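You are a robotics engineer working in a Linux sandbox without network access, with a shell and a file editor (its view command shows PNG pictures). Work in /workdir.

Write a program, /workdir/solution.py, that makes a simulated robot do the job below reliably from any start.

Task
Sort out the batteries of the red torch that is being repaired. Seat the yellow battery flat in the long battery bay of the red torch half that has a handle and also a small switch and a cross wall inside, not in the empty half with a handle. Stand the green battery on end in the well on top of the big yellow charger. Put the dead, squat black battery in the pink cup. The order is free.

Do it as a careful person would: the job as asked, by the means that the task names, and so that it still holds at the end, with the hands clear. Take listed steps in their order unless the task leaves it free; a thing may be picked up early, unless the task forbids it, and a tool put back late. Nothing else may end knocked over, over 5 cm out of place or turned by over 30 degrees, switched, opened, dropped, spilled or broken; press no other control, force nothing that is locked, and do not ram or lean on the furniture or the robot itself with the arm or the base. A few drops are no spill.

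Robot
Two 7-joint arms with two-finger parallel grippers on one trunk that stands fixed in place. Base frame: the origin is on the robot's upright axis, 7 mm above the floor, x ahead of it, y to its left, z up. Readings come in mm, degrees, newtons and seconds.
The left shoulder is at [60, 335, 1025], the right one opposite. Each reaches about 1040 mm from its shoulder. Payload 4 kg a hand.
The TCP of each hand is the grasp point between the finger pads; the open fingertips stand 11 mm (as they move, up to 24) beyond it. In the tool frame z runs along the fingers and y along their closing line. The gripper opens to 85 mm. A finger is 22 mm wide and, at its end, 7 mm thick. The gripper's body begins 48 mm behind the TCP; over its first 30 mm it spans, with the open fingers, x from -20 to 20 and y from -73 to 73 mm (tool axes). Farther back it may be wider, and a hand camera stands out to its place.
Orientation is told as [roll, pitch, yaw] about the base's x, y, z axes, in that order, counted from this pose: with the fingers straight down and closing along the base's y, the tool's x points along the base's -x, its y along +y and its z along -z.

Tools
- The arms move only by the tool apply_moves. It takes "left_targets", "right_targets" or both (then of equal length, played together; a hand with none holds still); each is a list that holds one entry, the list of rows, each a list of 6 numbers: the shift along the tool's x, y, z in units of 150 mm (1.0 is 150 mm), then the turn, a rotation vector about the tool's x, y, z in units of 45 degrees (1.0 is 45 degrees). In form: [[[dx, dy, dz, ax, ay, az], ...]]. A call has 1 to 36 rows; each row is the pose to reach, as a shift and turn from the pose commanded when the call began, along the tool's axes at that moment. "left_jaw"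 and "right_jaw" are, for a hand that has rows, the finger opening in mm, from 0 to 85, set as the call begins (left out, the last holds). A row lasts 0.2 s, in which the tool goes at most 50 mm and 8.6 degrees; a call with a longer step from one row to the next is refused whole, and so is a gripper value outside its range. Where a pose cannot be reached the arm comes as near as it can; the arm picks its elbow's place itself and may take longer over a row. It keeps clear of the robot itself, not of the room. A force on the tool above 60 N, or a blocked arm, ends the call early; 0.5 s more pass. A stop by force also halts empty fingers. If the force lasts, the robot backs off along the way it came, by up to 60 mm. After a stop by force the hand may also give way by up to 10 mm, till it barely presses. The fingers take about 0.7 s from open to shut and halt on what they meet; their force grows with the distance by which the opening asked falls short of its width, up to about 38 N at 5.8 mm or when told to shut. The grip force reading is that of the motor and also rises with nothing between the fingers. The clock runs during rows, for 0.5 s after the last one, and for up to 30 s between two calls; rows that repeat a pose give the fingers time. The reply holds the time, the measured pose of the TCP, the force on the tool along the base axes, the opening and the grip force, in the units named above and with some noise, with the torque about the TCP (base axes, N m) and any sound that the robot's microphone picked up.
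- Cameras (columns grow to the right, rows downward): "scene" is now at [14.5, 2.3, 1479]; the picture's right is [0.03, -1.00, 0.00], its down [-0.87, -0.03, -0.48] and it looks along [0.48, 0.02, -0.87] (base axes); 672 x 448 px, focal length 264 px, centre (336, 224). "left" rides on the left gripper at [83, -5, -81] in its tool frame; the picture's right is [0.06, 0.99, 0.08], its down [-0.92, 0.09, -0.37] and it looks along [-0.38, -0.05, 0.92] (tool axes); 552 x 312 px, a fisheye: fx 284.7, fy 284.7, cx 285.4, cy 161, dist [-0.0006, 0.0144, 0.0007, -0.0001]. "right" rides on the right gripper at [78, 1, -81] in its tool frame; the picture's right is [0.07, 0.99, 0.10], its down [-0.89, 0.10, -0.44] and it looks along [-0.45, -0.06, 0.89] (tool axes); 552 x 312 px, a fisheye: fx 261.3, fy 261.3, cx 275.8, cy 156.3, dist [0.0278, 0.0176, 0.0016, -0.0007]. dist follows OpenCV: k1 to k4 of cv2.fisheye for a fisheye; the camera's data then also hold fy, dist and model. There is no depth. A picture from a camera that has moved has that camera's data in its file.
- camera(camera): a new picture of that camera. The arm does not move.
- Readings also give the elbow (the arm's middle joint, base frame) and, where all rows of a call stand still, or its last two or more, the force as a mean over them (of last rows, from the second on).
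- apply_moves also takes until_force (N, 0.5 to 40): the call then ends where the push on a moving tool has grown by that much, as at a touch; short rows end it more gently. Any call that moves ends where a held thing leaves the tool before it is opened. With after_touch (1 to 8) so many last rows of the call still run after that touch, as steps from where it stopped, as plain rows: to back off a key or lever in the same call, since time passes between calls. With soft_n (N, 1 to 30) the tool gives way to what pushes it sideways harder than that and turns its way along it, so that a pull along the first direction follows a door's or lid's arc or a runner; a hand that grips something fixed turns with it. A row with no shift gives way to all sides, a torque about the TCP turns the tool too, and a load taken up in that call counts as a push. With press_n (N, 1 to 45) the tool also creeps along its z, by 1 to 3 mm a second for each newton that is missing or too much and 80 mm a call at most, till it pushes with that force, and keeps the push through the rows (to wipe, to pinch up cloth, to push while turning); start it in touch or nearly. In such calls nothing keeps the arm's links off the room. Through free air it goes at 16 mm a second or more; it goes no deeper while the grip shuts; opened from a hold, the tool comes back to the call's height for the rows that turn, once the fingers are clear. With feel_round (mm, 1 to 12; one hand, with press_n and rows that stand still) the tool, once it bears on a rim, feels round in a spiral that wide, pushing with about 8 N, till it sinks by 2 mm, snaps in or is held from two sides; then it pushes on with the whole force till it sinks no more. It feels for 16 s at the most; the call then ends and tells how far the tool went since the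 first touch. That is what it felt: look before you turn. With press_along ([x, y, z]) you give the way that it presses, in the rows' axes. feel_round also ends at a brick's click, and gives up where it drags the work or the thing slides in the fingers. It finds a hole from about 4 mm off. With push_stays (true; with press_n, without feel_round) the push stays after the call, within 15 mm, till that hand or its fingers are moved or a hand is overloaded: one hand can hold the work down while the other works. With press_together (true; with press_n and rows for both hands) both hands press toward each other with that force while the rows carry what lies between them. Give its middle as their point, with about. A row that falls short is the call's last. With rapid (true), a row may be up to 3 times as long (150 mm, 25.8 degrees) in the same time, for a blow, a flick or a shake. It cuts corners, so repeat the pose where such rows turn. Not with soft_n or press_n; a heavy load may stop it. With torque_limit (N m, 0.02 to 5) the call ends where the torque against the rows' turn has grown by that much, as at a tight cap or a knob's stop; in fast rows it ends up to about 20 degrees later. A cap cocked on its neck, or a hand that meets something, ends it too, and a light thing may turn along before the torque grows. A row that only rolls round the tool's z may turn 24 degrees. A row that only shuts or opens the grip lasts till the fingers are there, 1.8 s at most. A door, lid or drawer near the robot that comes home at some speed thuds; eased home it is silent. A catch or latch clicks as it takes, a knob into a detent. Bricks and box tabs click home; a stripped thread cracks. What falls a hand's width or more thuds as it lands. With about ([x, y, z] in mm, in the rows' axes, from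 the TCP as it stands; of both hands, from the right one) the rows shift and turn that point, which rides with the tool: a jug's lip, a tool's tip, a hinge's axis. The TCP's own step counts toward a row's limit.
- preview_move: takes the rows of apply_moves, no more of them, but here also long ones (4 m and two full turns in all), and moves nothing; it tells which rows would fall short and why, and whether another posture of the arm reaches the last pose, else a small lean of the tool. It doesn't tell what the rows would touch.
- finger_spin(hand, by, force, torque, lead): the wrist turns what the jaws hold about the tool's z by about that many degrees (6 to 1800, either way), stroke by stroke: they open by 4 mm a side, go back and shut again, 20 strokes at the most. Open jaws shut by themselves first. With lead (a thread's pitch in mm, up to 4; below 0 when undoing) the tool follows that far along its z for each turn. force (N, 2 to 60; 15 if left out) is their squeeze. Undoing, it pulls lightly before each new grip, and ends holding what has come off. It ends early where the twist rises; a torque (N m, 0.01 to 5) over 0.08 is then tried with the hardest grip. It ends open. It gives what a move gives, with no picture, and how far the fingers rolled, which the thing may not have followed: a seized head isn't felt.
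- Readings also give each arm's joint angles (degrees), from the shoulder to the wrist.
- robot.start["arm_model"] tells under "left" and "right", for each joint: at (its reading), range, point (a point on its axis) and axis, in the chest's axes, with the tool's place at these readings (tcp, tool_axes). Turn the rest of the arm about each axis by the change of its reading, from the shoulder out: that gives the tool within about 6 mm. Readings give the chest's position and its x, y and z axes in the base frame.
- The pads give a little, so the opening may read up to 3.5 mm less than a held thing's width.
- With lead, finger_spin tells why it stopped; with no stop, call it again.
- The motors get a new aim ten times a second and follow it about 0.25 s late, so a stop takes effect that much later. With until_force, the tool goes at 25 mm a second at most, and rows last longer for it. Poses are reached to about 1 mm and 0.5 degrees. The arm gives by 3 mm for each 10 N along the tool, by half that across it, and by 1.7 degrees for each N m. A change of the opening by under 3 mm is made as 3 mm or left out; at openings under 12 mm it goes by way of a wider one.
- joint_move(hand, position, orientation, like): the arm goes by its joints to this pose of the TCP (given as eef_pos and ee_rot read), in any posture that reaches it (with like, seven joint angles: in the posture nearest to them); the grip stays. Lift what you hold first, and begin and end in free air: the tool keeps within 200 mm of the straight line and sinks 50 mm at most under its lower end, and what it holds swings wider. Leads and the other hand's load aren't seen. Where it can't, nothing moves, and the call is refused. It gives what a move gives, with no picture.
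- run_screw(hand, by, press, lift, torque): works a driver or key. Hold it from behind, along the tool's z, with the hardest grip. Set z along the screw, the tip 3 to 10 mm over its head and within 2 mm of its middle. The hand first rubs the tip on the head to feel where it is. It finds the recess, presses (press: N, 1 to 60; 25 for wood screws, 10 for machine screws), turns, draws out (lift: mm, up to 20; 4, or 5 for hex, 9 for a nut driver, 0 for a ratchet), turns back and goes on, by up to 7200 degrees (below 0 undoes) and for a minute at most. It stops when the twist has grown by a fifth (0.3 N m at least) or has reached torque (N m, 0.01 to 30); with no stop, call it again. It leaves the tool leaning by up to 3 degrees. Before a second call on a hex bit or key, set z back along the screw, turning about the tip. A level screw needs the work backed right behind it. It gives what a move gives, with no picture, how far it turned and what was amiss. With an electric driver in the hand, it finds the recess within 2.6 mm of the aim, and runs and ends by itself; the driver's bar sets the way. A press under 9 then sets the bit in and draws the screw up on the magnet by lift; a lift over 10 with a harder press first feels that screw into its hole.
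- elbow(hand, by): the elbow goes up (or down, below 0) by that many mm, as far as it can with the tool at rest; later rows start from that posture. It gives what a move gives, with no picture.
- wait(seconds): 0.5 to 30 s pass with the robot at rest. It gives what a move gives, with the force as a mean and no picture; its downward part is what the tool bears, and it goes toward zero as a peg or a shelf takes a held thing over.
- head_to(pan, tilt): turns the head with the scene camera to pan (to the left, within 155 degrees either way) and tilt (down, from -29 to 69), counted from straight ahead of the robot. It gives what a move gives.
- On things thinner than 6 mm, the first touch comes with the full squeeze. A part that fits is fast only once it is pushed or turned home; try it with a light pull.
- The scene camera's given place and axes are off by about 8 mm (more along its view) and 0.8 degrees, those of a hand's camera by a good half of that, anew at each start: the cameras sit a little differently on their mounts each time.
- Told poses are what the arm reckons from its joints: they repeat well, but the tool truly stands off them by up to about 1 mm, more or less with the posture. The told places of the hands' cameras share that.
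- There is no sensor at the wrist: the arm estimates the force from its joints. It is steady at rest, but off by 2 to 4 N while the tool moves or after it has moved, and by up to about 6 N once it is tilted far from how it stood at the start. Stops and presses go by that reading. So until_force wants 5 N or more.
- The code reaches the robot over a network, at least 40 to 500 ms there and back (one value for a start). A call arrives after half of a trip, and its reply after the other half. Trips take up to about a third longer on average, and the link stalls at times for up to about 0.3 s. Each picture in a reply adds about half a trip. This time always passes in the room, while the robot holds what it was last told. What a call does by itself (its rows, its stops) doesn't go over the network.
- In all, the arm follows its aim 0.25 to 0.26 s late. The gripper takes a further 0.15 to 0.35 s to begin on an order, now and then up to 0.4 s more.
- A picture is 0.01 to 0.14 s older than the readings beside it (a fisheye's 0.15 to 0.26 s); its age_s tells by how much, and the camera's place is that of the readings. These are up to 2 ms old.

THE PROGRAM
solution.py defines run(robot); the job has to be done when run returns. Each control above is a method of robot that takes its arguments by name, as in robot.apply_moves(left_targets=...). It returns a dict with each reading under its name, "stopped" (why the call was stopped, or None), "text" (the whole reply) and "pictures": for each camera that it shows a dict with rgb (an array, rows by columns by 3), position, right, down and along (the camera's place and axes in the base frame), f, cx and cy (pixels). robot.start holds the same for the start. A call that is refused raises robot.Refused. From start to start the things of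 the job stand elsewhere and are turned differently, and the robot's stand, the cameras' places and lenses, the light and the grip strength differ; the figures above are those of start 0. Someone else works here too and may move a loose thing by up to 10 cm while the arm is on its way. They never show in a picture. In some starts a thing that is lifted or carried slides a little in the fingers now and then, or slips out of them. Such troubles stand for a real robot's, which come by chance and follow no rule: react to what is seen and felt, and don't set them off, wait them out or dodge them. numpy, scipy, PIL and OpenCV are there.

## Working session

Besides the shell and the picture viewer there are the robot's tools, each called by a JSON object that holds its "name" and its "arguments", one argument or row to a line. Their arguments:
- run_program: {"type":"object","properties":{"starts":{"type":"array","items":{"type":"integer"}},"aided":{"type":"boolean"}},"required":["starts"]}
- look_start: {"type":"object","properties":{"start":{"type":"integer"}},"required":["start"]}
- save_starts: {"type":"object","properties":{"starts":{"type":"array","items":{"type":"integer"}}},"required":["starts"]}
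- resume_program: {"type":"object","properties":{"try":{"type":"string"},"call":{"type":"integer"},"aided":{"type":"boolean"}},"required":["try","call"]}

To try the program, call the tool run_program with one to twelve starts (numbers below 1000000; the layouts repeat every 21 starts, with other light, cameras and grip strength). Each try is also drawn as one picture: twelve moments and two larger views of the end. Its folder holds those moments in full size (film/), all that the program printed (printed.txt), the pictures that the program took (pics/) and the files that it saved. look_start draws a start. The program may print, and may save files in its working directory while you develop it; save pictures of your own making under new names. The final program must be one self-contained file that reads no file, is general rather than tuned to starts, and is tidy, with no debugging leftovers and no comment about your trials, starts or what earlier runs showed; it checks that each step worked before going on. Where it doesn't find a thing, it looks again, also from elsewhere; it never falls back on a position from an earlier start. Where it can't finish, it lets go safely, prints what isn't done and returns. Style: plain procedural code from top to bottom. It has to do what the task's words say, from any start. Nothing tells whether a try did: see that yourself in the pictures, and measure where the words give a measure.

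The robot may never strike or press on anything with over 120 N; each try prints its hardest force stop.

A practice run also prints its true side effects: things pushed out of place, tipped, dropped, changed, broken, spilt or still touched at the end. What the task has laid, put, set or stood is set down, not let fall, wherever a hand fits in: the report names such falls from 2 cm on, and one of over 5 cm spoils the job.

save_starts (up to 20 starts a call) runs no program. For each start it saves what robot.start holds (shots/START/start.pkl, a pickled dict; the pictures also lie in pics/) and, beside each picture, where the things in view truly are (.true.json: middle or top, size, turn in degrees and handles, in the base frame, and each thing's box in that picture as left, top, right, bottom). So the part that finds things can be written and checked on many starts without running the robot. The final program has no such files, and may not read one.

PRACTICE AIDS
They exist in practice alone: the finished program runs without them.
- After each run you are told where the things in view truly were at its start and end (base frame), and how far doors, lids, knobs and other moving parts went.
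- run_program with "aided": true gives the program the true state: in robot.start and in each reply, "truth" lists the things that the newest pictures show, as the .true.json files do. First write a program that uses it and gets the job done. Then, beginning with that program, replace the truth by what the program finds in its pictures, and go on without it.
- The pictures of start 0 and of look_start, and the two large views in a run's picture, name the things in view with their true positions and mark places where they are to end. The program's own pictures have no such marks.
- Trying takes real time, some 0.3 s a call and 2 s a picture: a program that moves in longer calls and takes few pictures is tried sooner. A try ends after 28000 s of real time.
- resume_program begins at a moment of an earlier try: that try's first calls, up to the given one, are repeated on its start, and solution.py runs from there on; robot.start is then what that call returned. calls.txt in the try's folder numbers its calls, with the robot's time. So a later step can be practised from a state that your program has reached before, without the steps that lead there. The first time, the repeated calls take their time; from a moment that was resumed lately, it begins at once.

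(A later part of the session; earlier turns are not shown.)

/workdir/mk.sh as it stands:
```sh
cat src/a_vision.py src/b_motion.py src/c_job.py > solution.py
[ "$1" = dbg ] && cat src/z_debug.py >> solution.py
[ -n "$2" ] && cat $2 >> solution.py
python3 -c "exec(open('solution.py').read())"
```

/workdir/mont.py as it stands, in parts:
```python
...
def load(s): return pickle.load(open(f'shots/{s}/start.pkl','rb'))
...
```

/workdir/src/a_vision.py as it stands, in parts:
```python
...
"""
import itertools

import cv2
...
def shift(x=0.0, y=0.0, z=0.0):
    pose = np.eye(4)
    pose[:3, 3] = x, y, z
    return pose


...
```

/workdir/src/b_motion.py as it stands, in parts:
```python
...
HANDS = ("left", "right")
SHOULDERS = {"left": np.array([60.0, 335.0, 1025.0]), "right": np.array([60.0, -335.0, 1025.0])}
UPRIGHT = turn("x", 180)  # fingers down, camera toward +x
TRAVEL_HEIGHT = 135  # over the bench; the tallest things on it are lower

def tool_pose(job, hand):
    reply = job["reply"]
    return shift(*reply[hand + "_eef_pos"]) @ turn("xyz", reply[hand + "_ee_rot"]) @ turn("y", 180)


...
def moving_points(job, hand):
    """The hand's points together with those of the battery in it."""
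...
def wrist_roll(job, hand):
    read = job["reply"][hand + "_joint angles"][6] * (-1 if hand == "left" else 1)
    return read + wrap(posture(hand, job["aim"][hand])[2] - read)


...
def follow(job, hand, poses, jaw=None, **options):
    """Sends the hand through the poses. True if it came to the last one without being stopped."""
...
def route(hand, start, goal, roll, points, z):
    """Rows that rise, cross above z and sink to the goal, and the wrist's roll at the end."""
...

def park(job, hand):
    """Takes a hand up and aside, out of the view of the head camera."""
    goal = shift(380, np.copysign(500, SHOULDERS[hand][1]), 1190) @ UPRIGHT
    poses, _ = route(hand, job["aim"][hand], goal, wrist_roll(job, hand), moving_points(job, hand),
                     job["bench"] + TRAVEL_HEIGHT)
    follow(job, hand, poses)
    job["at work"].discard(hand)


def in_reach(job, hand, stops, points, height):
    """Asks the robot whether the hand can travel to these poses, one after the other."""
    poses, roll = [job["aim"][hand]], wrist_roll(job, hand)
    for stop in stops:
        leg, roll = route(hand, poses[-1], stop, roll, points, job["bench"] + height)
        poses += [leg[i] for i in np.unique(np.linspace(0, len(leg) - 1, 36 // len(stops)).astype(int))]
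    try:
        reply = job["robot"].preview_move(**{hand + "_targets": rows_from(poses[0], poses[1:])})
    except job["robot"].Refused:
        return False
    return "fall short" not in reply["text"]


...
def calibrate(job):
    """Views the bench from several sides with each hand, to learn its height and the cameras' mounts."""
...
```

```bash
cd /workdir && cat src/c_job.py src/z_debug.py; cat dev.py m2.py
```

```text
# ---------------------------------------------------------------- choosing grips and places

TARGETS = {"green battery": "charger", "black battery": "cup", "yellow battery": "torch"}


def up_axis(pose):
    """The index of the body axis nearest to the vertical, and its upward direction in the body frame."""
    index = int(np.argmax(abs(pose[2, :3])))
    return index, np.eye(3)[index] * np.sign(pose[2, index])


def final_poses(job, name, pose):
    """Where the battery may end, each with a cost that favours terminals toward the contacts."""
    index, up = up_axis(pose)
    if name == "green battery":
        return [(cost, shift(z=79.5) @ turn("z", yaw) @ turn("y", pitch))
                for pitch, cost in ((90, 0), (-90, 15)) for yaw in (0, 180)]
    if name == "yellow battery" and index == 2:
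        return [(cost, shift(z=20) @ turn("z", yaw) @ turn("x", 0 if up[2] > 0 else 180))
                for yaw, cost in ((0, 0), (180, 15))]
    if name == "black battery" and index != 2:
        return [(0, shift(z=27) @ turn("z", yaw) @ upright_on(up)) for yaw in range(0, 360, 30)]
    return []


def upright_on(up):
    """A turn that points this body direction upward."""
    pose = np.eye(4)
    pose[:3, :3] = np.roll(up, 1), np.cross(up, np.roll(up, 1)), up
    return pose


def interim_poses(job, name, pose):
    """Bare places close by where the battery can be set on another face, to be gripped anew."""
    half = SHAPES[name]["half"]
    index = 2 if up_axis(pose)[0] == 0 else 0
    rest = shift(z=half[index]) @ upright_on(np.eye(3)[index])
    options = []
    for x, y, yaw in itertools.product(*[(-60, -30, -10, 0, 10, 30, 60)] * 2, range(0, 360, 30)):
        goal = shift(pose[0, 3] + x, pose[1, 3] + y, job["bench"]) @ turn("z", yaw) @ rest
        foot = patch(goal, -half - 7, half + 7)
        foot = foot[foot[:, 2] < job["bench"] - 6] + (0, 0, 7)
        own = (abs(carry(inv(pose), foot + (0, 0, 10))) < half + 3).all(1)
        bare = np.max([resample(likeness(pic, "bench"), project(pic, foot)[None])[0] for pic in job["views"][name]], 0)
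        cost = 25 * np.mean((1 - bare) * ~own) + np.hypot(x, y) / 30 + max(0, 45 - on_bench(job, goal[:, 3])) / 3
        options.append((cost + crowding(job, foot + (0, 0, 10), name) / 5, yaw, goal))
    options.sort(key=lambda option: option[0])
    return [(cost, goal) for yaw in range(0, 360, 30) for cost, _, goal in [o for o in options if o[1] == yaw][:3]]


def grips(name, pose, goal):
    """Tool poses in the battery's frame from which it can be both taken up and put down, with cost and width."""
    half = SHAPES[name]["half"]
    (first, up), (second, later_up) = up_axis(pose), up_axis(goal)
    if up @ later_up < 0:
        return
    for closing, side in itertools.product({1, 2} - {first, second}, (1, -1)):
        frame = np.eye(4)
        frame[:3, 1], frame[:3, 2] = side * np.eye(3)[closing], up
        frame[:3, 0] = np.cross(frame[:3, 1], up)
        if first != second:
            corner = (up + later_up) * (half - (19, 13, 12))
            for lean in range(15, 76, 5):
                tilt = turn("y", lean * (later_up @ frame[:3, 0]))
                yield (lean / 15 - 3) ** 2, shift(*corner) @ frame @ tilt @ UPRIGHT @ shift(z=-10), 2 * half[closing]
        else:
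            depth = {"yellow battery": 13.5, "black battery": 12, "green battery": 28}[name]
            for tilt in [0] if name == "black battery" else range(-35, 26, 5):
                tips = up * (half[first] - depth + 11 * np.sin(np.radians(abs(tilt))))
                grip = shift(*tips) @ frame @ turn("y", tilt) @ UPRIGHT @ shift(z=-fingertip(2 * half[closing]))
                yield (tilt / 15) ** 2 + (frame[0, 0] < -0.5), grip, 2 * half[closing]


def strain(job, hand, name, tool, opening):
    """A cost for a tool pose that is near the limits of the arm or near other things."""
    cost = 0.0
    for pose in (tool, shift(z=100) @ tool):
        stretch, bend, roll = posture(hand, pose)
        if stretch > 728:
            return np.inf
        beyond = (stretch - 670) / 25, (340 - stretch) / 30, (bend - 95) / 10, (30 - bend) / 10, (abs(roll) - 130) / 25
        cost += sum(max(0, b) ** 2 for b in beyond) / 2 + abs(roll) / 400
    return cost + crowding(job, carry(tool, hand_points(opening)), name)


def choose_plan(job, name, target):
    """The cheapest hand, grip and goal that are in reach; with no target the goal is on the bench."""
    pose = job["things"][name]["pose"]
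    base = job["things"][target]["pose"] if target else np.eye(4)
    early = shift(z={"torch": 8, "cup": 20}.get(target, 0))
    plans = []
    for goal_cost, goal in (final_poses if target else interim_poses)(job, name, pose):
        for (grip_cost, grip, width), hand in itertools.product(grips(name, pose, goal), HANDS):
            cost = goal_cost + grip_cost + strain(job, hand, name, pose @ grip, width + 14)
            if cost < np.inf:
                cost += strain(job, hand, name, early @ base @ goal @ grip, width + 4)
                plans.append({"cost": cost, "hand": hand, "grip": grip, "width": width, "goal": goal})
    height = {"torch": TRAVEL_HEIGHT, "charger": 100, "cup": 105}.get(target, 30)
    for plan in sorted(plans, key=lambda plan: plan["cost"])[:40]:
        grip = plan["grip"]
        points = np.vstack([hand_points(plan["width"]), carry(inv(grip), corners(*SHAPES[name]["bounds"]))])
        if plan["cost"] < 60 and in_reach(job, plan["hand"], [pose @ grip, base @ plan["goal"] @ grip], points, height):
            return dict(plan, name=name, target=target, height=height)
    return None


# ---------------------------------------------------------------- taking up and putting down

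def still_there(job, pic, name, freedom):
    """Checks a thing's pose against a new picture and corrects it. False if it has been moved."""
    thing = job["things"][name]
    pose, _, share = fit_edges([pic], name, thing["pose"], [freedom, freedom, 0, 0, 0, freedom, 0],
                               scale=thing["scale"], search=6)
    if share < 0.5 or max(apart(pose, thing["pose"])) > 4:
        return False
    remember(job, name, pose, thing["scale"])
    return True


def holds(job, plan):
    """True while the jaws stand at the battery's width; a lost one is next sought under the hand."""
    hand = plan["hand"]
    if hand in job["held"] and job["reply"]["stopped"]:
        job["reply"] = job["robot"].wait(seconds=0.5)
    if hand in job["held"] and abs(opening_of(job, hand) - plan["width"]) > 5:
        print(f"The {plan['name']} slipped out of the fingers.")
        remember(job, plan["name"], tool_pose(job, hand) @ job["held"].pop(hand)[1], 1.0)
    return hand in job["held"]


def measure_hold(job, plan, pic):
    """Finds how the battery now sits between the fingers, where it may have slid or swung."""
    name, hold = job["held"][plan["hand"]]
    tool = tool_pose(job, plan["hand"])
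    pads = shift(z=12)
    best = 0.45, hold
    for drop, swing in itertools.product((0, 6), (0, -12, 12, -25, 25, -45, 45)):
        start = shift(z=-drop) @ tool @ pads @ turn("y", swing) @ inv(pads) @ hold
        pose, _, share = fit_edges([pic], name, start, [5, 0.5, 5, 0.3, 8, 0.3, 0], tool[:3, :3],
                                   job["things"][name]["scale"], search=12)
        if share > best[0]:
            best = share, inv(tool) @ pose
        if share > 0.85:
            break
    job["held"][plan["hand"]] = name, best[1]


def take_up(job, plan):
    name, hand, grip = plan["name"], plan["hand"], plan["grip"]
    above = raised(job["things"][name]["pose"] @ grip, hand_points(plan["width"]),
                   carry(job["things"][name]["pose"], corners(*SHAPES[name]["bounds"]))[:, 2].max() + 25)
    if not travel(job, hand, above, jaw=plan["width"] + 14):
        return False
    if not still_there(job, take_picture(job, hand), name, 0.3):
        return False
    tool = job["things"][name]["pose"] @ grip
    if not lower(job, hand, tool, 8) and apart(tool, tool_pose(job, hand))[0] > 3:
        return False
    set_jaw(job, hand, 0)
    if abs(opening_of(job, hand) - plan["width"]) > 4:
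        set_jaw(job, hand, plan["width"] + 14)
        return False
    job["held"][hand] = name, inv(grip)
    job["taken from"] = job["things"][name]["pose"]
    measure_hold(job, plan, take_picture(job, hand))
    return True


def tool_for(job, plan, pose):
    """The tool pose that brings the held battery to this pose."""
    return pose @ inv(job["held"][plan["hand"]][1])


def goal_of(job, plan):
    return job["things"][plan["target"]]["pose"] @ plan["goal"] if plan["target"] else plan["goal"]


def bring_over(job, plan, lift):
    """Carries the battery to this height over its goal, checking there how it sits and where the goal is."""
    hand, target = plan["hand"], plan["target"]
    for _ in range(4):
        arrived = travel(job, hand, tool_for(job, plan, shift(z=lift) @ goal_of(job, plan)), plan["height"])
        if not holds(job, plan) or not arrived:
            return False
        pic = take_picture(job, hand)
        measure_hold(job, plan, pic)
        hide_load(job, hand, pic)
        if target is None or still_there(job, pic, target, 0.3):
            return go(job, hand, tool_for(job, plan, shift(z=lift) @ goal_of(job, plan))) and holds(job, plan)
        if not locate(job, target) or not holds(job, plan):
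            return False
        if not in_reach(job, hand, [tool_for(job, plan, goal_of(job, plan))], moving_points(job, hand), plan["height"]):
            return False
    return False


def height_left(job, plan):
    """How far the held battery is still above its goal."""
    return (tool_pose(job, plan["hand"]) @ job["held"][plan["hand"]][1])[2, 3] - goal_of(job, plan)[2, 3]


def let_go(job, plan, wider):
    hand = plan["hand"]
    set_jaw(job, hand, opening_of(job, hand) + wider)
    name, hold = job["held"].pop(hand)
    remember(job, name, tool_pose(job, hand) @ hold, job["things"][name]["scale"])


def put_on_bench(job, plan):
    if not bring_over(job, plan, 25):
        return False
    lower(job, plan["hand"], tool_for(job, plan, shift(z=-3) @ goal_of(job, plan)), 6)
    if not holds(job, plan) or height_left(job, plan) > 12:
        return False
    let_go(job, plan, 14)
    return True


def put_in_well(job, plan):
    hand = plan["hand"]
    for _ in range(3):
        if not bring_over(job, plan, 68):
            return False
        lower(job, hand, tool_for(job, plan, shift(z=-3) @ goal_of(job, plan)), 7)
        if not holds(job, plan):
            return False
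        if height_left(job, plan) < 12:
            let_go(job, plan, 16)
            return go(job, hand, shift(z=15) @ job["aim"][hand] @ shift(z=-35))
        go(job, hand, shift(z=68 - height_left(job, plan)) @ job["aim"][hand], 10)
    return False


def put_in_cup(job, plan):
    """Lowers the battery as far as the fingers fit into the cup, and narrows them before they come out."""
    hand = plan["hand"]
    if not bring_over(job, plan, 105):
        return False
    cup = job["things"]["cup"]
    tool = tool_for(job, plan, goal_of(job, plan))
    tool[2, 3] = max(tool[2, 3], job["bench"] + 90 * cup["scale"] - 34 + fingertip(plan["width"]))
    lower(job, hand, tool, 6)
    if not holds(job, plan) or height_left(job, plan) > 35:
        return False
    let_go(job, plan, 3.5)
    go(job, hand, shift(z=5) @ job["aim"][hand], 5)
    set_jaw(job, hand, 20)
    return go(job, hand, shift(z=50) @ job["aim"][hand], 10)


def put_in_bay(job, plan):
    """Sets the rear end in ahead of the low rib, draws it back to the rib, then lowers the front and presses."""
    hand = plan["hand"]

    def tool_at(ahead, lift, pitch):
        seat = shift(ahead, 0, 20 + lift) @ turn("y", pitch) @ shift(z=-20) @ plan["goal"]
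        return tool_for(job, plan, job["things"]["torch"]["pose"] @ seat)

    if not bring_over(job, plan, 40):
        return False
    entered = go(job, hand, tool_at(2, 30, -5)) and lower(job, hand, tool_at(2, 7, -5), 6)
    if entered and go(job, hand, tool_at(-2, 7, -5), 2):
        lower(job, hand, tool_at(-2, 2, 0), 6)
    if not holds(job, plan) or height_left(job, plan) > 10:
        return False
    go(job, hand, shift(z=1.5) @ job["aim"][hand])
    let_go(job, plan, 8)
    go(job, hand, shift(z=35) @ job["aim"][hand], 10)
    press_home(job, hand)
    return True


def press_home(job, hand):
    """Presses the yellow battery down between rib and contact springs with the shut fingers."""
    set_jaw(job, hand, 0)
    tips = carry(job["aim"][hand], [(-11, 0, fingertip(0)), (11, 0, fingertip(0))])
    spot = carry(job["things"]["torch"]["pose"], (15, 0, 35))
    touch = shift(*(spot - (*tips.mean(0)[:2], tips[:, 2].min()))) @ job["aim"][hand]
    go(job, hand, shift(z=18) @ touch)
    lower(job, hand, shift(z=-7) @ touch, 15)
    go(job, hand, shift(z=30) @ touch)


def put_back(job, plan):
    """Sets a battery that could not be placed down where it was taken from."""
    hand, back = plan["hand"], dict(plan, target=None, goal=job["taken from"])
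    if holds(job, back) and not put_on_bench(job, back) and holds(job, back):
        lower(job, hand, shift(z=-height_left(job, back) - 3) @ job["aim"][hand], 6)
        let_go(job, back, 14)


# ---------------------------------------------------------------- the job

def is_in_place(job, name):
    """Judges from the latest views of its target whether a battery is where it belongs."""
    target = TARGETS[name]
    pics, base = job["views"][target], job["things"][target]["pose"]
    if target == "cup":
        inside = patch(base, (-10, -10, 36), (10, 10, 36))
        return colour_at(pics, "black", inside) - colour_at(pics, "pink", inside) > 0.3
    for _, goal in final_poses(job, name, np.eye(4)):
        freedom = [3, 3, 5, 6, 6, 4, 0] if target == "torch" else [4, 4, 8, 2, 2, 8, 0]
        pose, _, share = fit_edges(pics, name, base @ goal, freedom,
                                   above=job["bench"] + (28 if target == "torch" else 80))
        off = abs(carry(inv(base), pose[:3, 3]) - goal[:3, 3])
        lean = np.degrees(np.arccos(min(1, abs(pose[2, :3]).max())))
        limits = (4, 6, 2.5, 3) if target == "torch" else (8, 8, 6, 12)
        if share > 0.55 and (np.r_[off, lean] < limits).all():
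            remember(job, name, pose, 1.0)
            return True
    return False


def sort_battery(job, name):
    """Looks, plans, takes up and puts down, again and again till the battery is seen in its place."""
    target = TARGETS[name]
    put = {"charger": put_in_well, "cup": put_in_cup, "torch": put_in_bay, None: put_on_bench}
    for attempts_left in range(9, -1, -1):
        if not locate(job, target):
            print(f"The {target} is not to be found.")
            return False
        if is_in_place(job, name):
            return True
        if not attempts_left:
            break
        if not locate(job, name):
            print(f"The {name} is not to be found.")
            return False
        plan = choose_plan(job, name, target) or choose_plan(job, name, None)
        if plan is None:
            print(f"No hand can take the {name} where it lies.")
            return False
        if take_up(job, plan) and not put[plan["target"]](job, plan):
            put_back(job, plan)
    return False


def run(robot):
    job = {"robot": robot, "reply": robot.start, "bench": 760.0, "things": {}, "views": {}, "held": {},
           "at work": set(HANDS), "fix": {camera: np.zeros(6) for camera in (*HANDS, "scene")}}
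    job["aim"] = {hand: tool_pose(job, hand) for hand in HANDS}
    pics = calibrate(job)
    if pics is None:
        print("Not done: the bench was not recognised, so no battery was moved.")
        return
    job["scene"] = view_scene(job)
    map_bench(job, job["scene"], pics + [job["scene"]])
    done = {name: sort_battery(job, name) for name in TARGETS}
    for hand in set(job["at work"]):
        park(job, hand)
    for name, target in TARGETS.items():
        print(f"Done: the {name} is in the {target}." if done[name] else f"Not done: the {name} is not in the {target}.")


# ---- development logging
import pickle as _pk, sys as _sys, time as _time, traceback as _tb
np.set_printoptions(suppress=True, precision=1, linewidth=200)
_LOG = {"pics": [], "calls": []}
def _d(v):
    if isinstance(v, np.ndarray) and v.shape == (4, 4):
        i = int(np.argmax(abs(v[2, :3])))
        return f"<{v[:3,3]} yaw{heading(v[:3, 0 if i else 2]):.1f} up{'xyz'[i]}{'+' if v[2,i]>0 else '-'} lean{np.degrees(np.arccos(min(1,abs(v[2,i])))):.1f}>"
    if isinstance(v, (float, np.floating)): return f"{v:.3g}"
    if isinstance(v, tuple): return "(" + ", ".join(_d(x) for x in v) + ")"
    if isinstance(v, dict): return "{" + ", ".join(f"{k}:{_d(x)}" for k, x in v.items()) + "}"
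    return str(v)
def _wrap(fn, after):
    f = globals()[fn]
    def g(*a, **k):
        r = f(*a, **k)
        after(r, *a, **k)
        return r
    globals()[fn] = g
def _stack():
    f, o = _sys._getframe(), []
    while f:
        if f.f_code.co_filename == _stack.__code__.co_filename and f.f_code.co_name[0] not in "_<" and f.f_code.co_name not in ("g", "run", "sort_battery"): o.append(f.f_code.co_name)
        f = f.f_back
    return o
def _a_follow(r, job, hand, poses, jaw=None, **k):
    R = job["reply"]; st = _stack()
    if not r or not (set(st) & {"calibrate", "view_spot", "park"}):
        print(f"  mv c{_LOG['n']} t{R['t']} {'<'.join(st[:2])} {hand[0]} {poses[-1][:3,3]} e{tool_pose(job,hand)[:3,3]-poses[-1][:3,3]} {apart(tool_pose(job,hand),poses[-1])[1]:.1f} j{np.array(R[hand+'_joint angles']).astype(int)} F{R[hand+'_force']} w{R[hand+'_grip_width']} {'' if r else 'FALSE'} {(R['stopped'] or '').replace('the force on the tool changed by as much as was asked','TOUCH').split('; the commanded')[0]} {[(k,v) for k,v in R.items() if 'sound' in k or 'hear' in k or 'micro' in k] or ''}")
def _a_pic(r, job, camera):
    r["id"] = len(_LOG["pics"]); raw = dict(_LOG["last"]["pictures"][camera])
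    _LOG["pics"].append(dict(camera=camera, raw=raw, tool=tool_pose(job, camera) if camera in HANDS else None, opening=opening_of(job, camera) if camera in HANDS else None, held=dict(job["held"]), stack=_stack(), things=dict(job["things"]), truth=_LOG["last"].get("truth")))
    if _LOG["last"].get("truth") and "calibrate" not in _stack():
        print("     truth", r["id"], "; ".join(f"{t['name'][:7]} {np.array(t.get('centre',t.get('top'))).astype(int)} {t['yaw']:.0f} {t.get('tilt','')}" for t in _LOG["last"]["truth"] if t["name"] in _LOG["focus"]))
def _a_fit(r, pics, name, start, *a, **k):
    st = _stack()
    if st[0] in ("still_there", "is_in_place", "measure_hold"):
        print(f"   fit {st[0]} {name} pics{[p['id'] for p in pics]} {_d(r)} d{r[0][:3,3]-start[:3,3]} r{rotvec(r[0]@inv(start))}")
def _a_place(r, job, name):
    extra = ""
    if name[0] == "b":
        P = patch(job["things"]["cup"]["pose"], (-10, -10, 36), (10, 10, 36)); V = job["views"]["cup"]
        extra = _d((colour_at(V, "black", P), colour_at(V, "pink", P), brightness_at(V, P)))
    print("INPLACE", name, r, extra)
_wrap("follow", _a_follow); _wrap("take_picture", _a_pic); _wrap("fit_edges", _a_fit); _wrap("is_in_place", _a_place)
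_wrap("solve_mounts", lambda r, views, z: print("CAL", z, _d(r), f"{r[0]:.2f}", [np.round(v[0]["fix"], 2).tolist() for v in views]))
_wrap("recognise", lambda r, job, pics, name, spot, guess=None: (print("SEE", name, [p["id"] for p in pics], spot, _d(r)), _LOG["calls"].append((name, [p["id"] for p in pics], spot, guess, r))))
_wrap("choose_plan", lambda r, job, name, target, *a: print("PLAN", _d(r)))
_wrap("in_reach", lambda r, *a: r or print("   noreach", _LOG["last"]["text"][:170]))
_sb = sort_battery
def sort_battery(job, name):
    _LOG["focus"] = (name, {"g": "charger well", "b": "heap s cup", "y": "torch battery bay"}[name[0]]); _LOG["job"] = job
    return _sb(job, name)
_run = run
class _Proxy:
    def __init__(s, r): s._r = r; s.start = r.start; s.Refused = r.Refused
    def __getattr__(s, n):
        def call(**k):
            _LOG["n"] = _LOG.get("n", 0) + 1
            try: r = getattr(s._r, n)(**k)
            except s.Refused as e:
                print("REFUSED", n, e); _LOG["last"] = {"text": "refused"}; raise
            _LOG["last"] = r
            return r
        return call
def run(robot):
    t = _time.process_time()
    try: _run(_Proxy(robot))
    finally:
        job = {k: v for k, v in _LOG.pop("job", {}).items() if k not in ("robot", "views", "scene")}
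        _pk.dump(dict(_LOG, job=job), open("log.pkl", "wb"))
        print("cpu", round(_time.process_time() - t))
import sys,pickle,json,glob,time
exec(open('src/a_vision.py').read())
from m2 import mont
np.set_printoptions(suppress=True,precision=2,linewidth=160)
DOWN=np.diag([-1.,1,-1,1])
TN={'green battery':'green battery','yellow battery':'yellow battery','black battery':'black battery','torch':'torch battery bay','charger':'charger well','cup':'heap s cup'}
def draw(pic,name,pose,scale=1,sc=2,im=None,col=(255,255,0)):
    if im is None:
        im=np.clip(pic['rgb']*190*(0.6+0.4*pic['open'][...,None])+(1-pic['open'][...,None])*[0,0,60],0,255).astype('u1')[...,::-1]
        im=cv2.resize(im,None,fx=sc,fy=sc,interpolation=cv2.INTER_CUBIC)
    if name is None: return im
    P,px,ac,good=edge_points(pic,name,pose,scale,2,-np.inf)
    uv=project(pic,carry(pose,P*scale))
    for u,g,p in zip(uv,good,px):cv2.circle(im,tuple(np.round((u+.5)*sc-.5).astype(int)),1,col if g and norm(p-u)<1.2 else (255,0,255),-1)
    return im
def start_truth(s):
    t={}
    for c in ['scene','left','right']:
        for x in json.load(open(f'shots/{s}/pics/000_{c}.true.json'))['things']:t[x['name']]=x
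    return t
import sys,glob,cv2,numpy as np
def mont(fs,out,cols=3,sc=1):
    ims=[]
    for f in fs:
        im=cv2.imread(f) if isinstance(f,str) else f
        if sc!=1: im=cv2.resize(im,None,fx=sc,fy=sc,interpolation=cv2.INTER_CUBIC if sc>1 else cv2.INTER_AREA)
        if isinstance(f,str): cv2.putText(im,f.split('/')[-1],(3,14),0,.45,(255,255,0),1)
        ims.append(im)
    H=max(i.shape[0] for i in ims);W=max(i.shape[1] for i in ims)
    ims=[cv2.copyMakeBorder(i,0,H-i.shape[0],0,W-i.shape[1],0) for i in ims]
    while len(ims)%cols: ims.append(ims[0]*0)
    cv2.imwrite(out,np.vstack([np.hstack(ims[i:i+cols]) for i in range(0,len(ims),cols)]))
if __name__=='__main__':
    mont(sys.argv[4:],sys.argv[1],int(sys.argv[2]),float(sys.argv[3]))
```

```bash
cd /workdir && sed -i 's/_LOG = {"pics": \[\], "calls": \[\]}/_LOG = {"pics": [], "calls": [], "focus": ()}/' src/z_debug.py && bash mk.sh dbg && python3 - <<'E'
import pickle,numpy as np
for s in range(20):
    d=pickle.load(open(f'shots/{s}/start.pkl','rb'))
    print(s,np.array(d['left_eef_pos']).astype(int),np.array(d['left_joint angles']).astype(int),np.array(d['right_eef_pos']).astype(int),np.array(d['right_joint angles']).astype(int))
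print(d['arm_model']['left'])
E
```

```text
0 [ 409  208 1081] [  2   9 -19  90   3  80 157] [ 449  -97 1082] [ 17  20 -20  75   7  84 142]
1 [ 417  348 1103] [112 -26  85  91  26  91 153] [ 368  -72 1132] [ 38  12  -2  76   0  91 139]
2 [ 372   56 1160] [ 41  14   0  69   0  96 138] [ 403 -218 1166] [-24  12 -54  76   9  96 151]
3 [ 443  313 1089] [-49  31 -85  86  31  91 145] [ 451  -90 1105] [ 17  21 -21  70   7  89 142]
4 [ 407  214 1125] [-36  24 -84  82  24  94 134] [ 367  -82 1150] [ 33  11  -6  74   1  94 139]
5 [ 373  267 1136] [ -51   33 -107   87   32  101  127] [ 453  -77 1115] [ 21  22 -18  66   7  91 141]
6 [ 427  170 1083] [ -5  15 -38  84   9  82 146] [ 415 -198 1126] [-12  12 -41  81   8  89 151]
7 [ 429  164 1093] [  0  15 -33  82   8  84 147] [ 432 -155 1063] [ -6  19 -44  85  13  80 141]
8 [ 363   95 1166] [ 35   9  -2  73   0  96 142] [ 347 -145 1164] [ 19   4 -15  80   1  95 146]
9 [ 485  244 1066] [-31  36 -78  80  35  90 136] [ 358 -114 1169] [ 29   7  -7  75   1  96 143]
10 [ 391  241 1147] [-11   5 -29  83   2  92 162] [ 440 -132 1131] [  6  18 -31  71   9  92 144]
11 [ 413  201 1115] [ -1  10 -26  83   4  87 155] [ 434 -150 1081] [ -5  19 -43  82  13  83 141]
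12 [ 411  205 1142] [-22  14 -55  78  11  93 148] [ 427 -169 1089] [-11  17 -47  83  13  84 143]
13 [ 422  182 1076] [ -7  14 -38  87   9  81 148] [ 390 -244 1142] [-47  22 -89  83  22  95 139]
14 [ 411  206 1153] [  2   9 -20  77   3  94 157] [ 445 -111 1080] [ 13  19 -23  77   8  84 143]
15 [ 408  211 1130] [-35  24 -83  81  24  94 135] [ 413 -201 1074] [-29  20 -69  89  19  82 139]
16 [ 408  210 1164] [ -8   9 -33  75   5  96 155] [ 429 -165 1109] [ -4  16 -39  79  10  87 146]
17 [ 458  293 1112] [-42  33 -86  79  33  97 141] [ 444 -115 1129] [ 13  19 -24  69   7  92 144]
18 [ 433  327 1092] [-52  24 -78  87  23  87 154] [ 371  -60 1152] [ 39  13  -1  71   0  95 139]
19 [ 395  233 1144] [  8   5  -7  83   0  91 163] [ 447 -101 1057] [ 12  21 -26  79   9  80 141]
{'at': [8.84, 5.11, -7.88, 83.12, 0.72, 91.85, 163.37], 'range': [[-175.0, 175.0], [-126.0, 126.0], [-175.0, 175.0], [2.0, 145.0], [-175.0, 175.0], [-117.0, 117.0], [-175.0, 175.0]], 'point': [[60.0, 330.0, -128.4], [60.8, 335.3, 0.0], [80.3, 338.7, 209.5], [97.0, 329.7, 419.2], [294.7, 263.9, 425.9], [396.1, 233.4, 429.2], [396.0, 233.3, 261.8]], 'axis': [[0.0, 0.0, -1.0], [0.1536, 0.9881, 0.0], [0.088, -0.0137, 0.996], [0.2871, 0.9578, -0.0122], [0.9575, -0.2866, 0.0318], [0.2867, 0.958, 0.0004], [-0.0003, 0.0005, -1.0]], 'slides': [False, False, False, False, False, False, False], 'tcp': [396.0, 233.4, 119.7], 'tool_axes': [[-1.0, 0.0006, 0.0003], [0.0006, 1.0, 0.0005], [-0.0003, 0.0005, -1.0]]}
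```

View /workdir/start0/pics/000_scene.png

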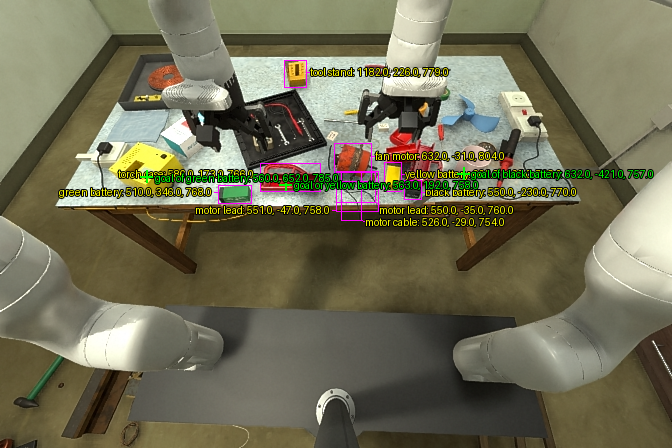

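```bash
cd /workdir && python3 - <<'E'
import re
p='src/b_motion.py'; s=open(p).read()
old=s[s.index("def park(job, hand):"):s.index("def in_reach(")]
new='''def park(job, hand):
    """Takes a hand up and aside, out of the view of the head camera, and untwists its arm."""
    robot, place = job["robot"], [380.0, float(np.copysign(500, SHOULDERS[hand][1])), 1190.0]
    poses, _ = route(hand, job["aim"][hand], shift(*place) @ UPRIGHT, wrist_roll(job, hand),
                     moving_points(job, hand), job["bench"] + TRAVEL_HEIGHT)
    follow(job, hand, poses)
    job["at work"].discard(hand)
    twist = abs(np.subtract(job["reply"][hand + "_joint angles"], PARKED_JOINTS)).max()
    if twist > 50 and job["aim"][hand][2, 3] > job["bench"] + 250:
        with contextlib.suppress(robot.Refused):
            job["reply"] = robot.joint_move(hand=hand, position=place, orientation=[0, 0, 180], like=PARKED_JOINTS)
            job["aim"][hand] = tool_pose(job, hand)


'''
s=s.replace(old,new)
s=s.replace('TRAVEL_HEIGHT = 135  #','PARKED_JOINTS = [-27, 10, 0, 70, 0, 100, 27]  # elbow up, wrist in the middle of its range\nTRAVEL_HEIGHT = 135  #')
open(p,'w').write(s)
p='src/a_vision.py'; s=open(p).read()
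s=s.replace("import itertools\n","import contextlib\nimport itertools\n",1)
open(p,'w').write(s)
p='src/c_job.py'; s=open(p).read()
s=s.replace('''    pics = calibrate(job)
''','''    for hand in HANDS:
        park(job, hand)
    pics = calibrate(job)
''')
open(p,'w').write(s)
E
bash mk.sh dbg
```

```text
(no output)
```

{"name": "run_program", "arguments": {
  "starts": [1],
  "aided": true
}}

```text
start 1: the program ran to its end; ended at 441 s after 215 calls; force stops 0; side effects: none; picture: runs/007_start1/film.png
truly, at the start (base frame, mm): yellow battery middle [626.0, -111.0, 781.0], turned -5.0 degrees; torch battery bay top [559.0, 246.0, 771.0], turned -83.0 degrees; green battery middle [539.0, 411.0, 781.0], turned 2.0 degrees; charger well top [536.0, 717.0, 798.0], turned 42.0 degrees; tool stand middle [1171.0, 545.0, 792.0], turned 73.0 degrees; black battery middle [578.0, -176.0, 783.0], turned -94.0 degrees; heap s cup top [671.0, -360.0, 770.0], turned -82.0 degrees; torch case middle [583.0, 228.0, 779.0], turned -83.0 degrees; pink wire middle [530.0, 503.0, 767.0]; charger switch middle [541.0, 626.0, 846.0], slid to 0.0 (shut 0.0, open 12.0); black cable middle [442.0, 534.0, 746.0]; motor cable middle [551.0, 10.0, 768.0]; motor lead middle [549.0, 23.0, 768.0]; red wire middle [574.0, -63.0, 768.0]; motor lead middle [563.0, 7.0, 770.0]; motor shaft middle [638.0, -41.0, 803.0], turned to 0.0 degrees (shut 0.0, open 360.0)
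truly, at the end (base frame, mm): yellow battery middle [559.0, 249.0, 786.0], turned -83.0 degrees; torch battery bay top [559.0, 247.0, 771.0], turned -83.0 degrees; green battery middle [537.0, 719.0, 845.0], turned -138.0 degrees; charger well top [536.0, 717.0, 798.0], turned 42.0 degrees; tool stand middle [1171.0, 545.0, 792.0], turned 73.0 degrees; black battery middle [578.0, -176.0, 783.0], turned -94.0 degrees; charger switch middle [541.0, 626.0, 846.0], slid to -0.0 (shut 0.0, open 12.0); pink wire middle [530.0, 503.0, 767.0]; black cable middle [442.0, 534.0, 746.0]
truly, parts that move: charger switch slides from 0 (shut) to 12 (open) mm: 0 at the start, 0 to 0 on the way, -0 at the end; motor shaft turns from 0 (shut) to 360 (open) degrees: 0 at the start, 0 to 0 on the way, 0 at the end; plus contact spring slides from 0 (shut) to 3 (open) mm: -0 at the start, -0 to -0 on the way, -0 at the end; minus contact spring slides from 0 (shut) to 3 (open) mm: -0 at the start, -0 to -0 on the way, -0 at the end; meter power key slides from 0 (shut) to 2 (open) mm: -0 at the start, -0 to -0 on the way, -0 at the end; torch switch slides from 0 (shut) to 8 (open) mm: 0 at the start, 0 to 0 on the way, 0 at the end; carton flap turns from 0 (shut) to 150 (open) degrees: -0 at the start, -0 to -0 on the way, -0 at the end; tool drawer slides from 0 (shut) to 260 (open) mm: 0 at the start, 0 to 0 on the way, 0 at the end
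1.1, -0.3, -3.3] w44.1   
     truth 77 yellow  [558 246 830] -83 1; torch b [559 246 771] -83 
   fit measure_hold yellow battery pics[77] (<[557.1 247.2 828.2] yaw-82.7 upz+ lean0.4>, 1.01, 1) d[-0.3  0.   0.5] r[0.3 0.  0. ]
   fit still_there torch pics[77] (<[558.2 247.1 767.8] yaw-82.6 upz+ lean0.0>, 0.995, 0.877) d[ 0.5 -0.2  0. ] r[0. 0. 0.]
  mv c198 t404.5 go<bring_over l [556.3 260.1 855.7] e[ 0.2 -0.2 -0. ] 0.4 j[-49  69 -77  95  41  53  54] F[-0.6, 1.0, -3.6] w44.1   
  mv c199 t405.6 go<put_in_bay l [556.3 260.5 844.5] e[0.2 0.2 0.9] 0.1 j[-52  74 -79  96  42  51  57] F[-1.0, 0.4, -3.0] w44.1   
  mv c200 t408.0 lower<put_in_bay l [556.3 260.5 821.5] e[-0.3 -0.1 -0.4] 0.2 j[-52  76 -76  96  43  49  58] F[-0.7, 1.0, -3.6] w44.1   
  mv c201 t409.8 go<put_in_bay l [555.7 264.5 821.5] e[-0.6 -0.2 -0.2] 0.1 j[-52  76 -77  96  43  49  58] F[-0.1, -0.9, -3.2] w44.1   
  mv c202 t411.3 lower<put_in_bay l [556.  262.1 817.7] e[-0.   0.4  0.4] 0.1 j[-49  72 -74  96  44  49  54] F[0.1, 0.4, 0.0] w44.1   
  mv c203 t412.5 go<put_in_bay l [556.  262.3 819.4] e[-0.   0.1  0.1] 0.1 j[-49  72 -74  96  44  49  54] F[0.0, 0.3, -1.3] w44.1   
  mv c204 t414.7 set_jaw<let_go l [556.  262.3 819.4] e[-0.   0.1 -0. ] 0.1 j[-49  72 -74  96  44  49  54] F[-1.3, 0.3, 0.3] w52.4   
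  mv c205 t416.8 go<put_in_bay l [556.  262.4 854.4] e[0.1 0.4 0.4] 0.1 j[-50  69 -77  95  41  52  54] F[-1.2, 0.5, 0.6] w52.4   
  mv c206 t419.2 set_jaw<press_home l [556.  262.5 854.6] e[-0.   0.1  0. ] 0.0 j[-50  69 -77  95  41  52  54] F[-1.2, 0.5, 0.6] w0.0   
  mv c207 t420.4 go<press_home l [558.3 245.8 846.9] e[-0.1 -0.2  0.2] 0.0 j[-48  70 -77  96  43  51  52] F[-1.3, 1.4, -0.3] w0.0   
  mv c208 t423.2 lower<press_home l [558.3 245.8 821.9] e[ 0.4 -0.   4.5] 0.1 j[-48  71 -75  96  44  48  53] F[-2.4, 1.1, 7.8] w0.0   
  mv c209 t424.5 go<press_home l [558.3 245.8 858.9] e[-0.  -0.1 -3. ] 0.4 j[-48  69 -77  95  41  51  52] F[-0.3, 1.1, 1.6] w0.0   
     truth 78 yellow  [559 249 786] -83 0; torch b [559 247 771] -83 
     truth 79 yellow  [559 249 786] -83 0; torch b [559 247 771] -83 
SEE torch [78, 79] [558.2 247.1 767.8] (0.821, <[557.7 249.3 767.8] yaw-82.3 upz+ lean0.0>, 0.995)
   fit is_in_place yellow battery pics[78, 79] (<[557.8 250.2 787.1] yaw-82.4 upz+ lean0.9>, 1, 1) d[ 0.   0.9 -0.7] r[-0.2  0.9 -0.1]
INPLACE yellow battery True 
Done: the green battery is in the charger.
Not done: the black battery is not in the cup.
Done: the yellow battery is in the torch.
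cpu 25
```

```bash
cd /workdir && grep -v "go<\|set_jaw<" runs/007_start1/printed.txt | cut -c1-230 | head -110
```

```text
CAL 766.0 (768, 373) 767.76 [[-1.01, -3.16, 0.55, 0.49, -0.02, -0.55], [0.41, -0.75, -8.28, 0.67, -0.87, 0.24]]
     truth 14 
     truth 15 green b [539 411 781] 2 0; charger [536 717 798] 42 
     truth 16 green b [539 411 781] 2 0; charger [536 717 798] 42 
SEE charger [15, 16] [536.  708.9 767.8] (0.882, <[533.  716.2 767.8] yaw44.2 upz+ lean0.0>, 0.988)
   fit is_in_place green battery pics[15, 16] (<[533.  716.2 847.3] yaw44.2 upx- lean0.0>, 1, 0) d[0. 0. 0.] r[-0.  0.  0.]
   fit is_in_place green battery pics[15, 16] (<[533.  716.2 847.3] yaw-135.8 upx- lean0.0>, 1, 0) d[0. 0. 0.] r[-0.  0. -0.]
   fit is_in_place green battery pics[15, 16] (<[533.  716.2 847.3] yaw-135.8 upx+ lean0.0>, 1, 0) d[0. 0. 0.] r[-0.  0.  0.]
   fit is_in_place green battery pics[15, 16] (<[533.  716.2 847.3] yaw44.2 upx+ lean0.0>, 1, 0) d[0. 0. 0.] r[ 0.  0. -0.]
INPLACE green battery False 
     truth 17 green b [539 411 781] 2 0; charger [536 717 798] 42 
     truth 18 green b [539 411 781] 2 0; charger [536 717 798] 42 
SEE green battery [17, 18] [542.3 402.  782.8] (0.982, <[537.3 412.2 782.8] yaw1.8 upz+ lean0.0>, 0.987)
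PLAN {cost:8.53, hand:left, grip:<[-32.7   0.   12.1] yaw0.0 upz- lean25.0>, width:44, goal:<[ 0.   0.  79.5] yaw180.0 upx- lean0.0>, name:green battery, target:charger, height:100}
  mv c47 t124.6 travel<take_up l [504.5 411.1 847.5] e[-0.3 -0.2 -0.7] 0.2 j[-21  25  -9 127 -11   2  22] F[0.1, 0.6, 0.4] w58.5   
     truth 19 green b [539 411 781] 2 0
   fit still_there green battery pics[19] (<[537.6 412.1 782.8] yaw1.8 upz+ lean0.0>, 0.987, 1) d[ 0.3 -0.1  0. ] r[0. 0. 0.]
  mv c49 t129.3 lower<take_up l [504.9 411.  794.8] e[ 0.2 -0.1  0.6] 0.2 j[-22  34 -11 129 -10  -7  22] F[0.1, 0.5, 1.2] w58.5   
     truth 20 green b [539 412 781] 1 0
   fit measure_hold green battery pics[20] (<[537.9 412.5 782.5] yaw1.5 upz+ lean1.0>, 0.987, 1) d[ 0.   0.  -0.8] r[ 0.  -1.  -0.2]
  mv c53 t141.4 travel<bring_over l [523.3 706.9 947.8] e[ 0.2 -0.2 -0.5] 0.2 j[-43  34 -12 130 165  52  11] F[1.4, -2.0, -2.5] w44.1   
     truth 21 green b [534 717 915] 60 91
   fit measure_hold green battery pics[21] (<[533.  716.3 914.6] yaw-135.9 upx- lean0.2>, 0.987, 0.824) d[-0.2  0.4 -0.2] r[-0.   0.2 -0. ]
   fit measure_hold green battery pics[21] (<[533.1 716.4 914.6] yaw-135.9 upx- lean0.1>, 0.987, 0.882) d[-4.3 -3.4 -1.3] r[-8.2  8.6 -0.1]
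   fit still_there charger pics[21] (<[533.3 716.  767.8] yaw44.3 upz+ lean0.0>, 0.988, 0.532) d[ 0.3 -0.2  0. ] r[ 0.  -0.   0.1]
  mv c56 t148.6 lower<put_in_well l [523.8 706.3 876.9] e[0.2 0.2 1.2] 0.4 j[-43  46 -11 131 167  65   8] F[0.1, -1.6, -0.6] w44.1   
     truth 22 green b [537 719 845] -138 87
     truth 23 green b [537 719 845] -138 87
SEE charger [22, 23] [533.3 716.  767.8] (0.812, <[533.1 716.3 767.8] yaw44.2 upz+ lean0.0>, 0.987)
   fit is_in_place green battery pics[22, 23] (<[536.4 720.5 844.6] yaw45.1 upx- lean1.1>, 1, 0.878) d[ 3.3  4.2 -2.7] r[-0.9  0.7  0.9]
INPLACE green battery True 
     truth 24 black b [ 578 -176  783] -94 0; heap s  [ 671 -360  770] -82 
     truth 25 black b [ 578 -176  783] -94 0; heap s  [ 671 -360  770] -82 
SEE cup [24, 25] [ 666.  -372.   767.8] (0.915, <[ 671.  -357.5  767.8] yaw0.6 upz+ lean0.0>, 1)
INPLACE black battery False (0, 1, 0.511)
     truth 26 black b [ 578 -176  783] -94 0; heap s  [ 671 -360  770] -82 
     truth 27 black b [ 578 -176  783] -94 0
SEE black battery [26, 27] [ 570.  -190.   790.8] (0.817, <[ 576.  -173.3  784.8] yaw-3.8 upz+ lean0.0>, 0.999)
PLAN None
PLAN {cost:17.4, hand:right, grip:<[ 7.4  0.  14.4] yaw0.0 upz- lean20.0>, width:47, goal:<[ 566.  -163.3  790.8] yaw150.0 upx+ lean0.0>, name:black battery, target:None, height:30}
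  mv c74 t190.0 travel<take_up r [ 583.4 -173.8  850.9] e[-0.2  0.3 -0.3] 0.4 j[ 18  57  14  54 -16  89  -9] F[1.0, -1.9, -0.3] w61.2   
     truth 28 black b [ 578 -176  783] -94 0
   fit still_there black battery pics[28] (<[ 576.  -173.3  784.8] yaw-3.8 upz+ lean0.0>, 0.999, 0.0375) d[-0. -0. -0.] r[ 0. -0.  0.]
     truth 29 black b [ 578 -176  783] -94 0; heap s  [ 671 -360  770] -82 
     truth 30 black b [ 578 -176  783] -94 0; heap s  [ 671 -360  770] -82 
SEE cup [29, 30] [ 671.  -357.5  767.8] (0.928, <[ 670.7 -357.6  767.8] yaw1.3 upz+ lean0.0>, 1)
INPLACE black battery False (0, 1, 0.458)
     truth 31 black b [ 578 -176  783] -94 0; heap s  [ 671 -360  770] -82 
     truth 32 black b [ 578 -176  783] -94 0
SEE black battery [31, 32] [ 576.  -173.3  784.8] (0.837, <[ 576.1 -173.5  784.8] yaw-3.7 upz+ lean0.0>, 0.999)
PLAN None
PLAN {cost:17.3, hand:right, grip:<[ 7.4  0.  14.4] yaw0.0 upz- lean20.0>, width:47, goal:<[ 566.1 -143.5  790.8] yaw120.0 upx+ lean0.0>, name:black battery, target:None, height:30}
  mv c85 t208.7 travel<take_up r [ 583.5 -174.   850.9] e[-0.3  0.3 -0.2] 0.3 j[ 18  57  13  54 -15  89  -9] F[0.9, -1.2, 0.6] w61.2   
     truth 33 black b [ 578 -176  783] -94 0
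   fit still_there black battery pics[33] (<[ 576.1 -173.5  784.8] yaw-3.7 upz+ lean0.0>, 0.999, 0.05) d[-0. -0. -0.] r[ 0. -0.  0.]
     truth 34 black b [ 578 -176  783] -94 0; heap s  [ 671 -360  770] -82 
     truth 35 black b [ 578 -176  783] -94 0; heap s  [ 671 -360  770] -82 
SEE cup [34, 35] [ 670.7 -357.6  767.8] (0.923, <[ 670.9 -357.6  767.8] yaw-0.7 upz+ lean0.0>, 1)
INPLACE black battery False (0, 1, 0.462)
     truth 36 black b [ 578 -176  783] -94 0; heap s  [ 671 -360  770] -82 
     truth 37 black b [ 578 -176  783] -94 0
SEE black battery [36, 37] [ 576.1 -173.5  784.8] (0.838, <[ 576.2 -173.3  784.8] yaw-3.5 upz+ lean0.0>, 0.998)
PLAN None
PLAN {cost:17.2, hand:right, grip:<[ 7.4  0.  14.4] yaw0.0 upz- lean20.0>, width:47, goal:<[ 576.2 -143.3  790.8] yaw-120.0 upx+ lean0.0>, name:black battery, target:None, height:30}
  mv c96 t227.6 travel<take_up r [ 583.6 -173.7  850.9] e[-0.2  0.1  0. ] 0.3 j[ 18  57  12  54 -15  89 -10] F[0.4, -1.2, 0.0] w61.2   
     truth 38 black b [ 578 -176  783] -94 0
   fit still_there black battery pics[38] (<[ 576.2 -173.3  784.8] yaw-3.5 upz+ lean0.0>, 0.998, 0.05) d[ 0. -0. -0.] r[ 0. -0.  0.]
     truth 39 black b [ 578 -176  783] -94 0; heap s  [ 671 -360  770] -82 
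     truth 40 black b [ 578 -176  783] -94 0; heap s  [ 671 -360  770] -82 
SEE cup [39, 40] [ 670.9 -357.6  767.8] (0.945, <[ 670.8 -357.5  767.8] yaw-1.2 upz+ lean0.0>, 1)
INPLACE black battery False (0, 1, 0.459)
     truth 41 black b [ 578 -176  783] -94 0; heap s  [ 671 -360  770] -82 
     truth 42 black b [ 578 -176  783] -94 0
SEE black battery [41, 42] [ 576.2 -173.3  784.8] (0.874, <[ 576.3 -173.6  784.8] yaw-3.6 upz+ lean0.0>, 1)
PLAN None
PLAN {cost:17.2, hand:right, grip:<[ 7.4  0.  14.4] yaw0.0 upz- lean20.0>, width:47, goal:<[ 576.3 -143.6  790.8] yaw-120.0 upx+ lean0.0>, name:black battery, target:None, height:30}
  mv c107 t246.3 travel<take_up r [ 583.7 -174.   850.9] e[-0.8  0.5 -0.9] 0.6 j[ 18  57  13  54 -15  89  -9] F[0.5, -1.6, -0.5] w61.2   
     truth 43 black b [ 578 -176  783] -94 0
   fit still_there black battery pics[43] (<[ 576.3 -173.6  784.8] yaw-3.6 upz+ lean0.0>, 1, 0.0125) d[ 0. -0. -0.] r[ 0. -0.  0.]
     truth 44 black b [ 578 -176  783] -94 0; heap s  [ 671 -360  770] -82 
     truth 45 black b [ 578 -176  783] -94 0; heap s  [ 671 -360  770] -82 
SEE cup [44, 45] [ 670.8 -357.5  767.8] (0.939, <[ 670.9 -357.5  767.8] yaw-0.6 upz+ lean0.0>, 1)
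INPLACE black battery False (0, 1, 0.459)
     truth 46 black b [ 578 -176  783] -94 0; heap s  [ 671 -360  770] -82 
     truth 47 black b [ 578 -176  783] -94 0
SEE black battery [46, 47] [ 576.3 -173.6  784.8] (0.827, <[ 576.2 -173.4  784.8] yaw-3.7 upz+ lean0.0>, 1)
PLAN None
PLAN {cost:17.2, hand:right, grip:<[ 7.4  0.  14.4] yaw0.0 upz- lean20.0>, width:47, goal:<[ 576.2 -143.4  790.8] yaw-120.0 upx+ lean0.0>, name:black battery, target:None, height:30}
  mv c118 t265.1 travel<take_up r [ 583.6 -173.9  850.9] e[-0.3  0.4 -0.9] 0.1 j[ 18  57  12  54 -14  89 -10] F[0.7, -1.8, 1.0] w61.2   
     truth 48 black b [ 578 -176  783] -94 0
   fit still_there black battery pics[48] (<[ 576.2 -173.4  784.8] yaw-3.7 upz+ lean0.0>, 1, 0.05) d[ 0. -0. -0.] r[-0. -0. -0.]
     truth 49 black b [ 578 -176  783] -94 0; heap s  [ 671 -360  770] -82 
     truth 50 black b [ 578 -176  783] -94 0; heap s  [ 671 -360  770] -82 
SEE cup [49, 50] [ 670.9 -357.5  767.8] (0.953, <[ 671.1 -357.5  767.8] yaw0.5 upz+ lean0.0>, 1)
INPLACE black battery False (0, 1, 0.456)
     truth 51 black b [ 578 -176  783] -94 0; heap s  [ 671 -360  770] -82 
     truth 52 black b [ 578 -176  783] -94 0
SEE black battery [51, 52] [ 576.2 -173.4  784.8] (0.856, <[ 576.2 -173.5  784.8] yaw-3.7 upz+ lean0.0>, 0.999)
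PLAN None
PLAN {cost:17.1, hand:right, grip:<[ 7.4  0.  14.4] yaw0.0 upz- lean20.0>, width:47, goal:<[ 576.2 -143.5  790.8] yaw-120.0 upx+ lean0.0>, name:black battery, target:None, height:30}
  mv c129 t284.1 travel<take_up r [ 583.6 -174.   850.9] e[-0.1 -0.  -0.5] 0.3 j[ 17  56  11  54 -14  88 -10] F[0.3, -2.3, -1.1] w61.2   
     truth 53 black b [ 578 -176  783] -94 0
   fit still_there black battery pics[53] (<[ 576.2 -173.5  784.8] yaw-3.7 upz+ lean0.0>, 0.999, 0.025) d[ 0. -0. -0.] r[ 0. -0.  0.]
     truth 54 black b [ 578 -176  783] -94 0; heap s  [ 671 -360  770] -82 
     truth 55 black b [ 578 -176  783] -94 0; heap s  [ 671 -360  770] -82 
SEE cup [54, 55] [ 671.1 -357.5  767.8] (0.938, <[ 671.2 -357.8  767.8] yaw-0.9 upz+ lean0.0>, 1)
INPLACE black battery False (0, 1, 0.461)
     truth 56 black b [ 578 -176  783] -94 0; heap s  [ 671 -360  770] -82 
     truth 57 black b [ 578 -176  783] -94 0
SEE black battery [56, 57] [ 576.2 -173.5  784.8] (0.843, <[ 576.3 -173.4  784.8] yaw-3.8 upz+ lean0.0>, 1)
```

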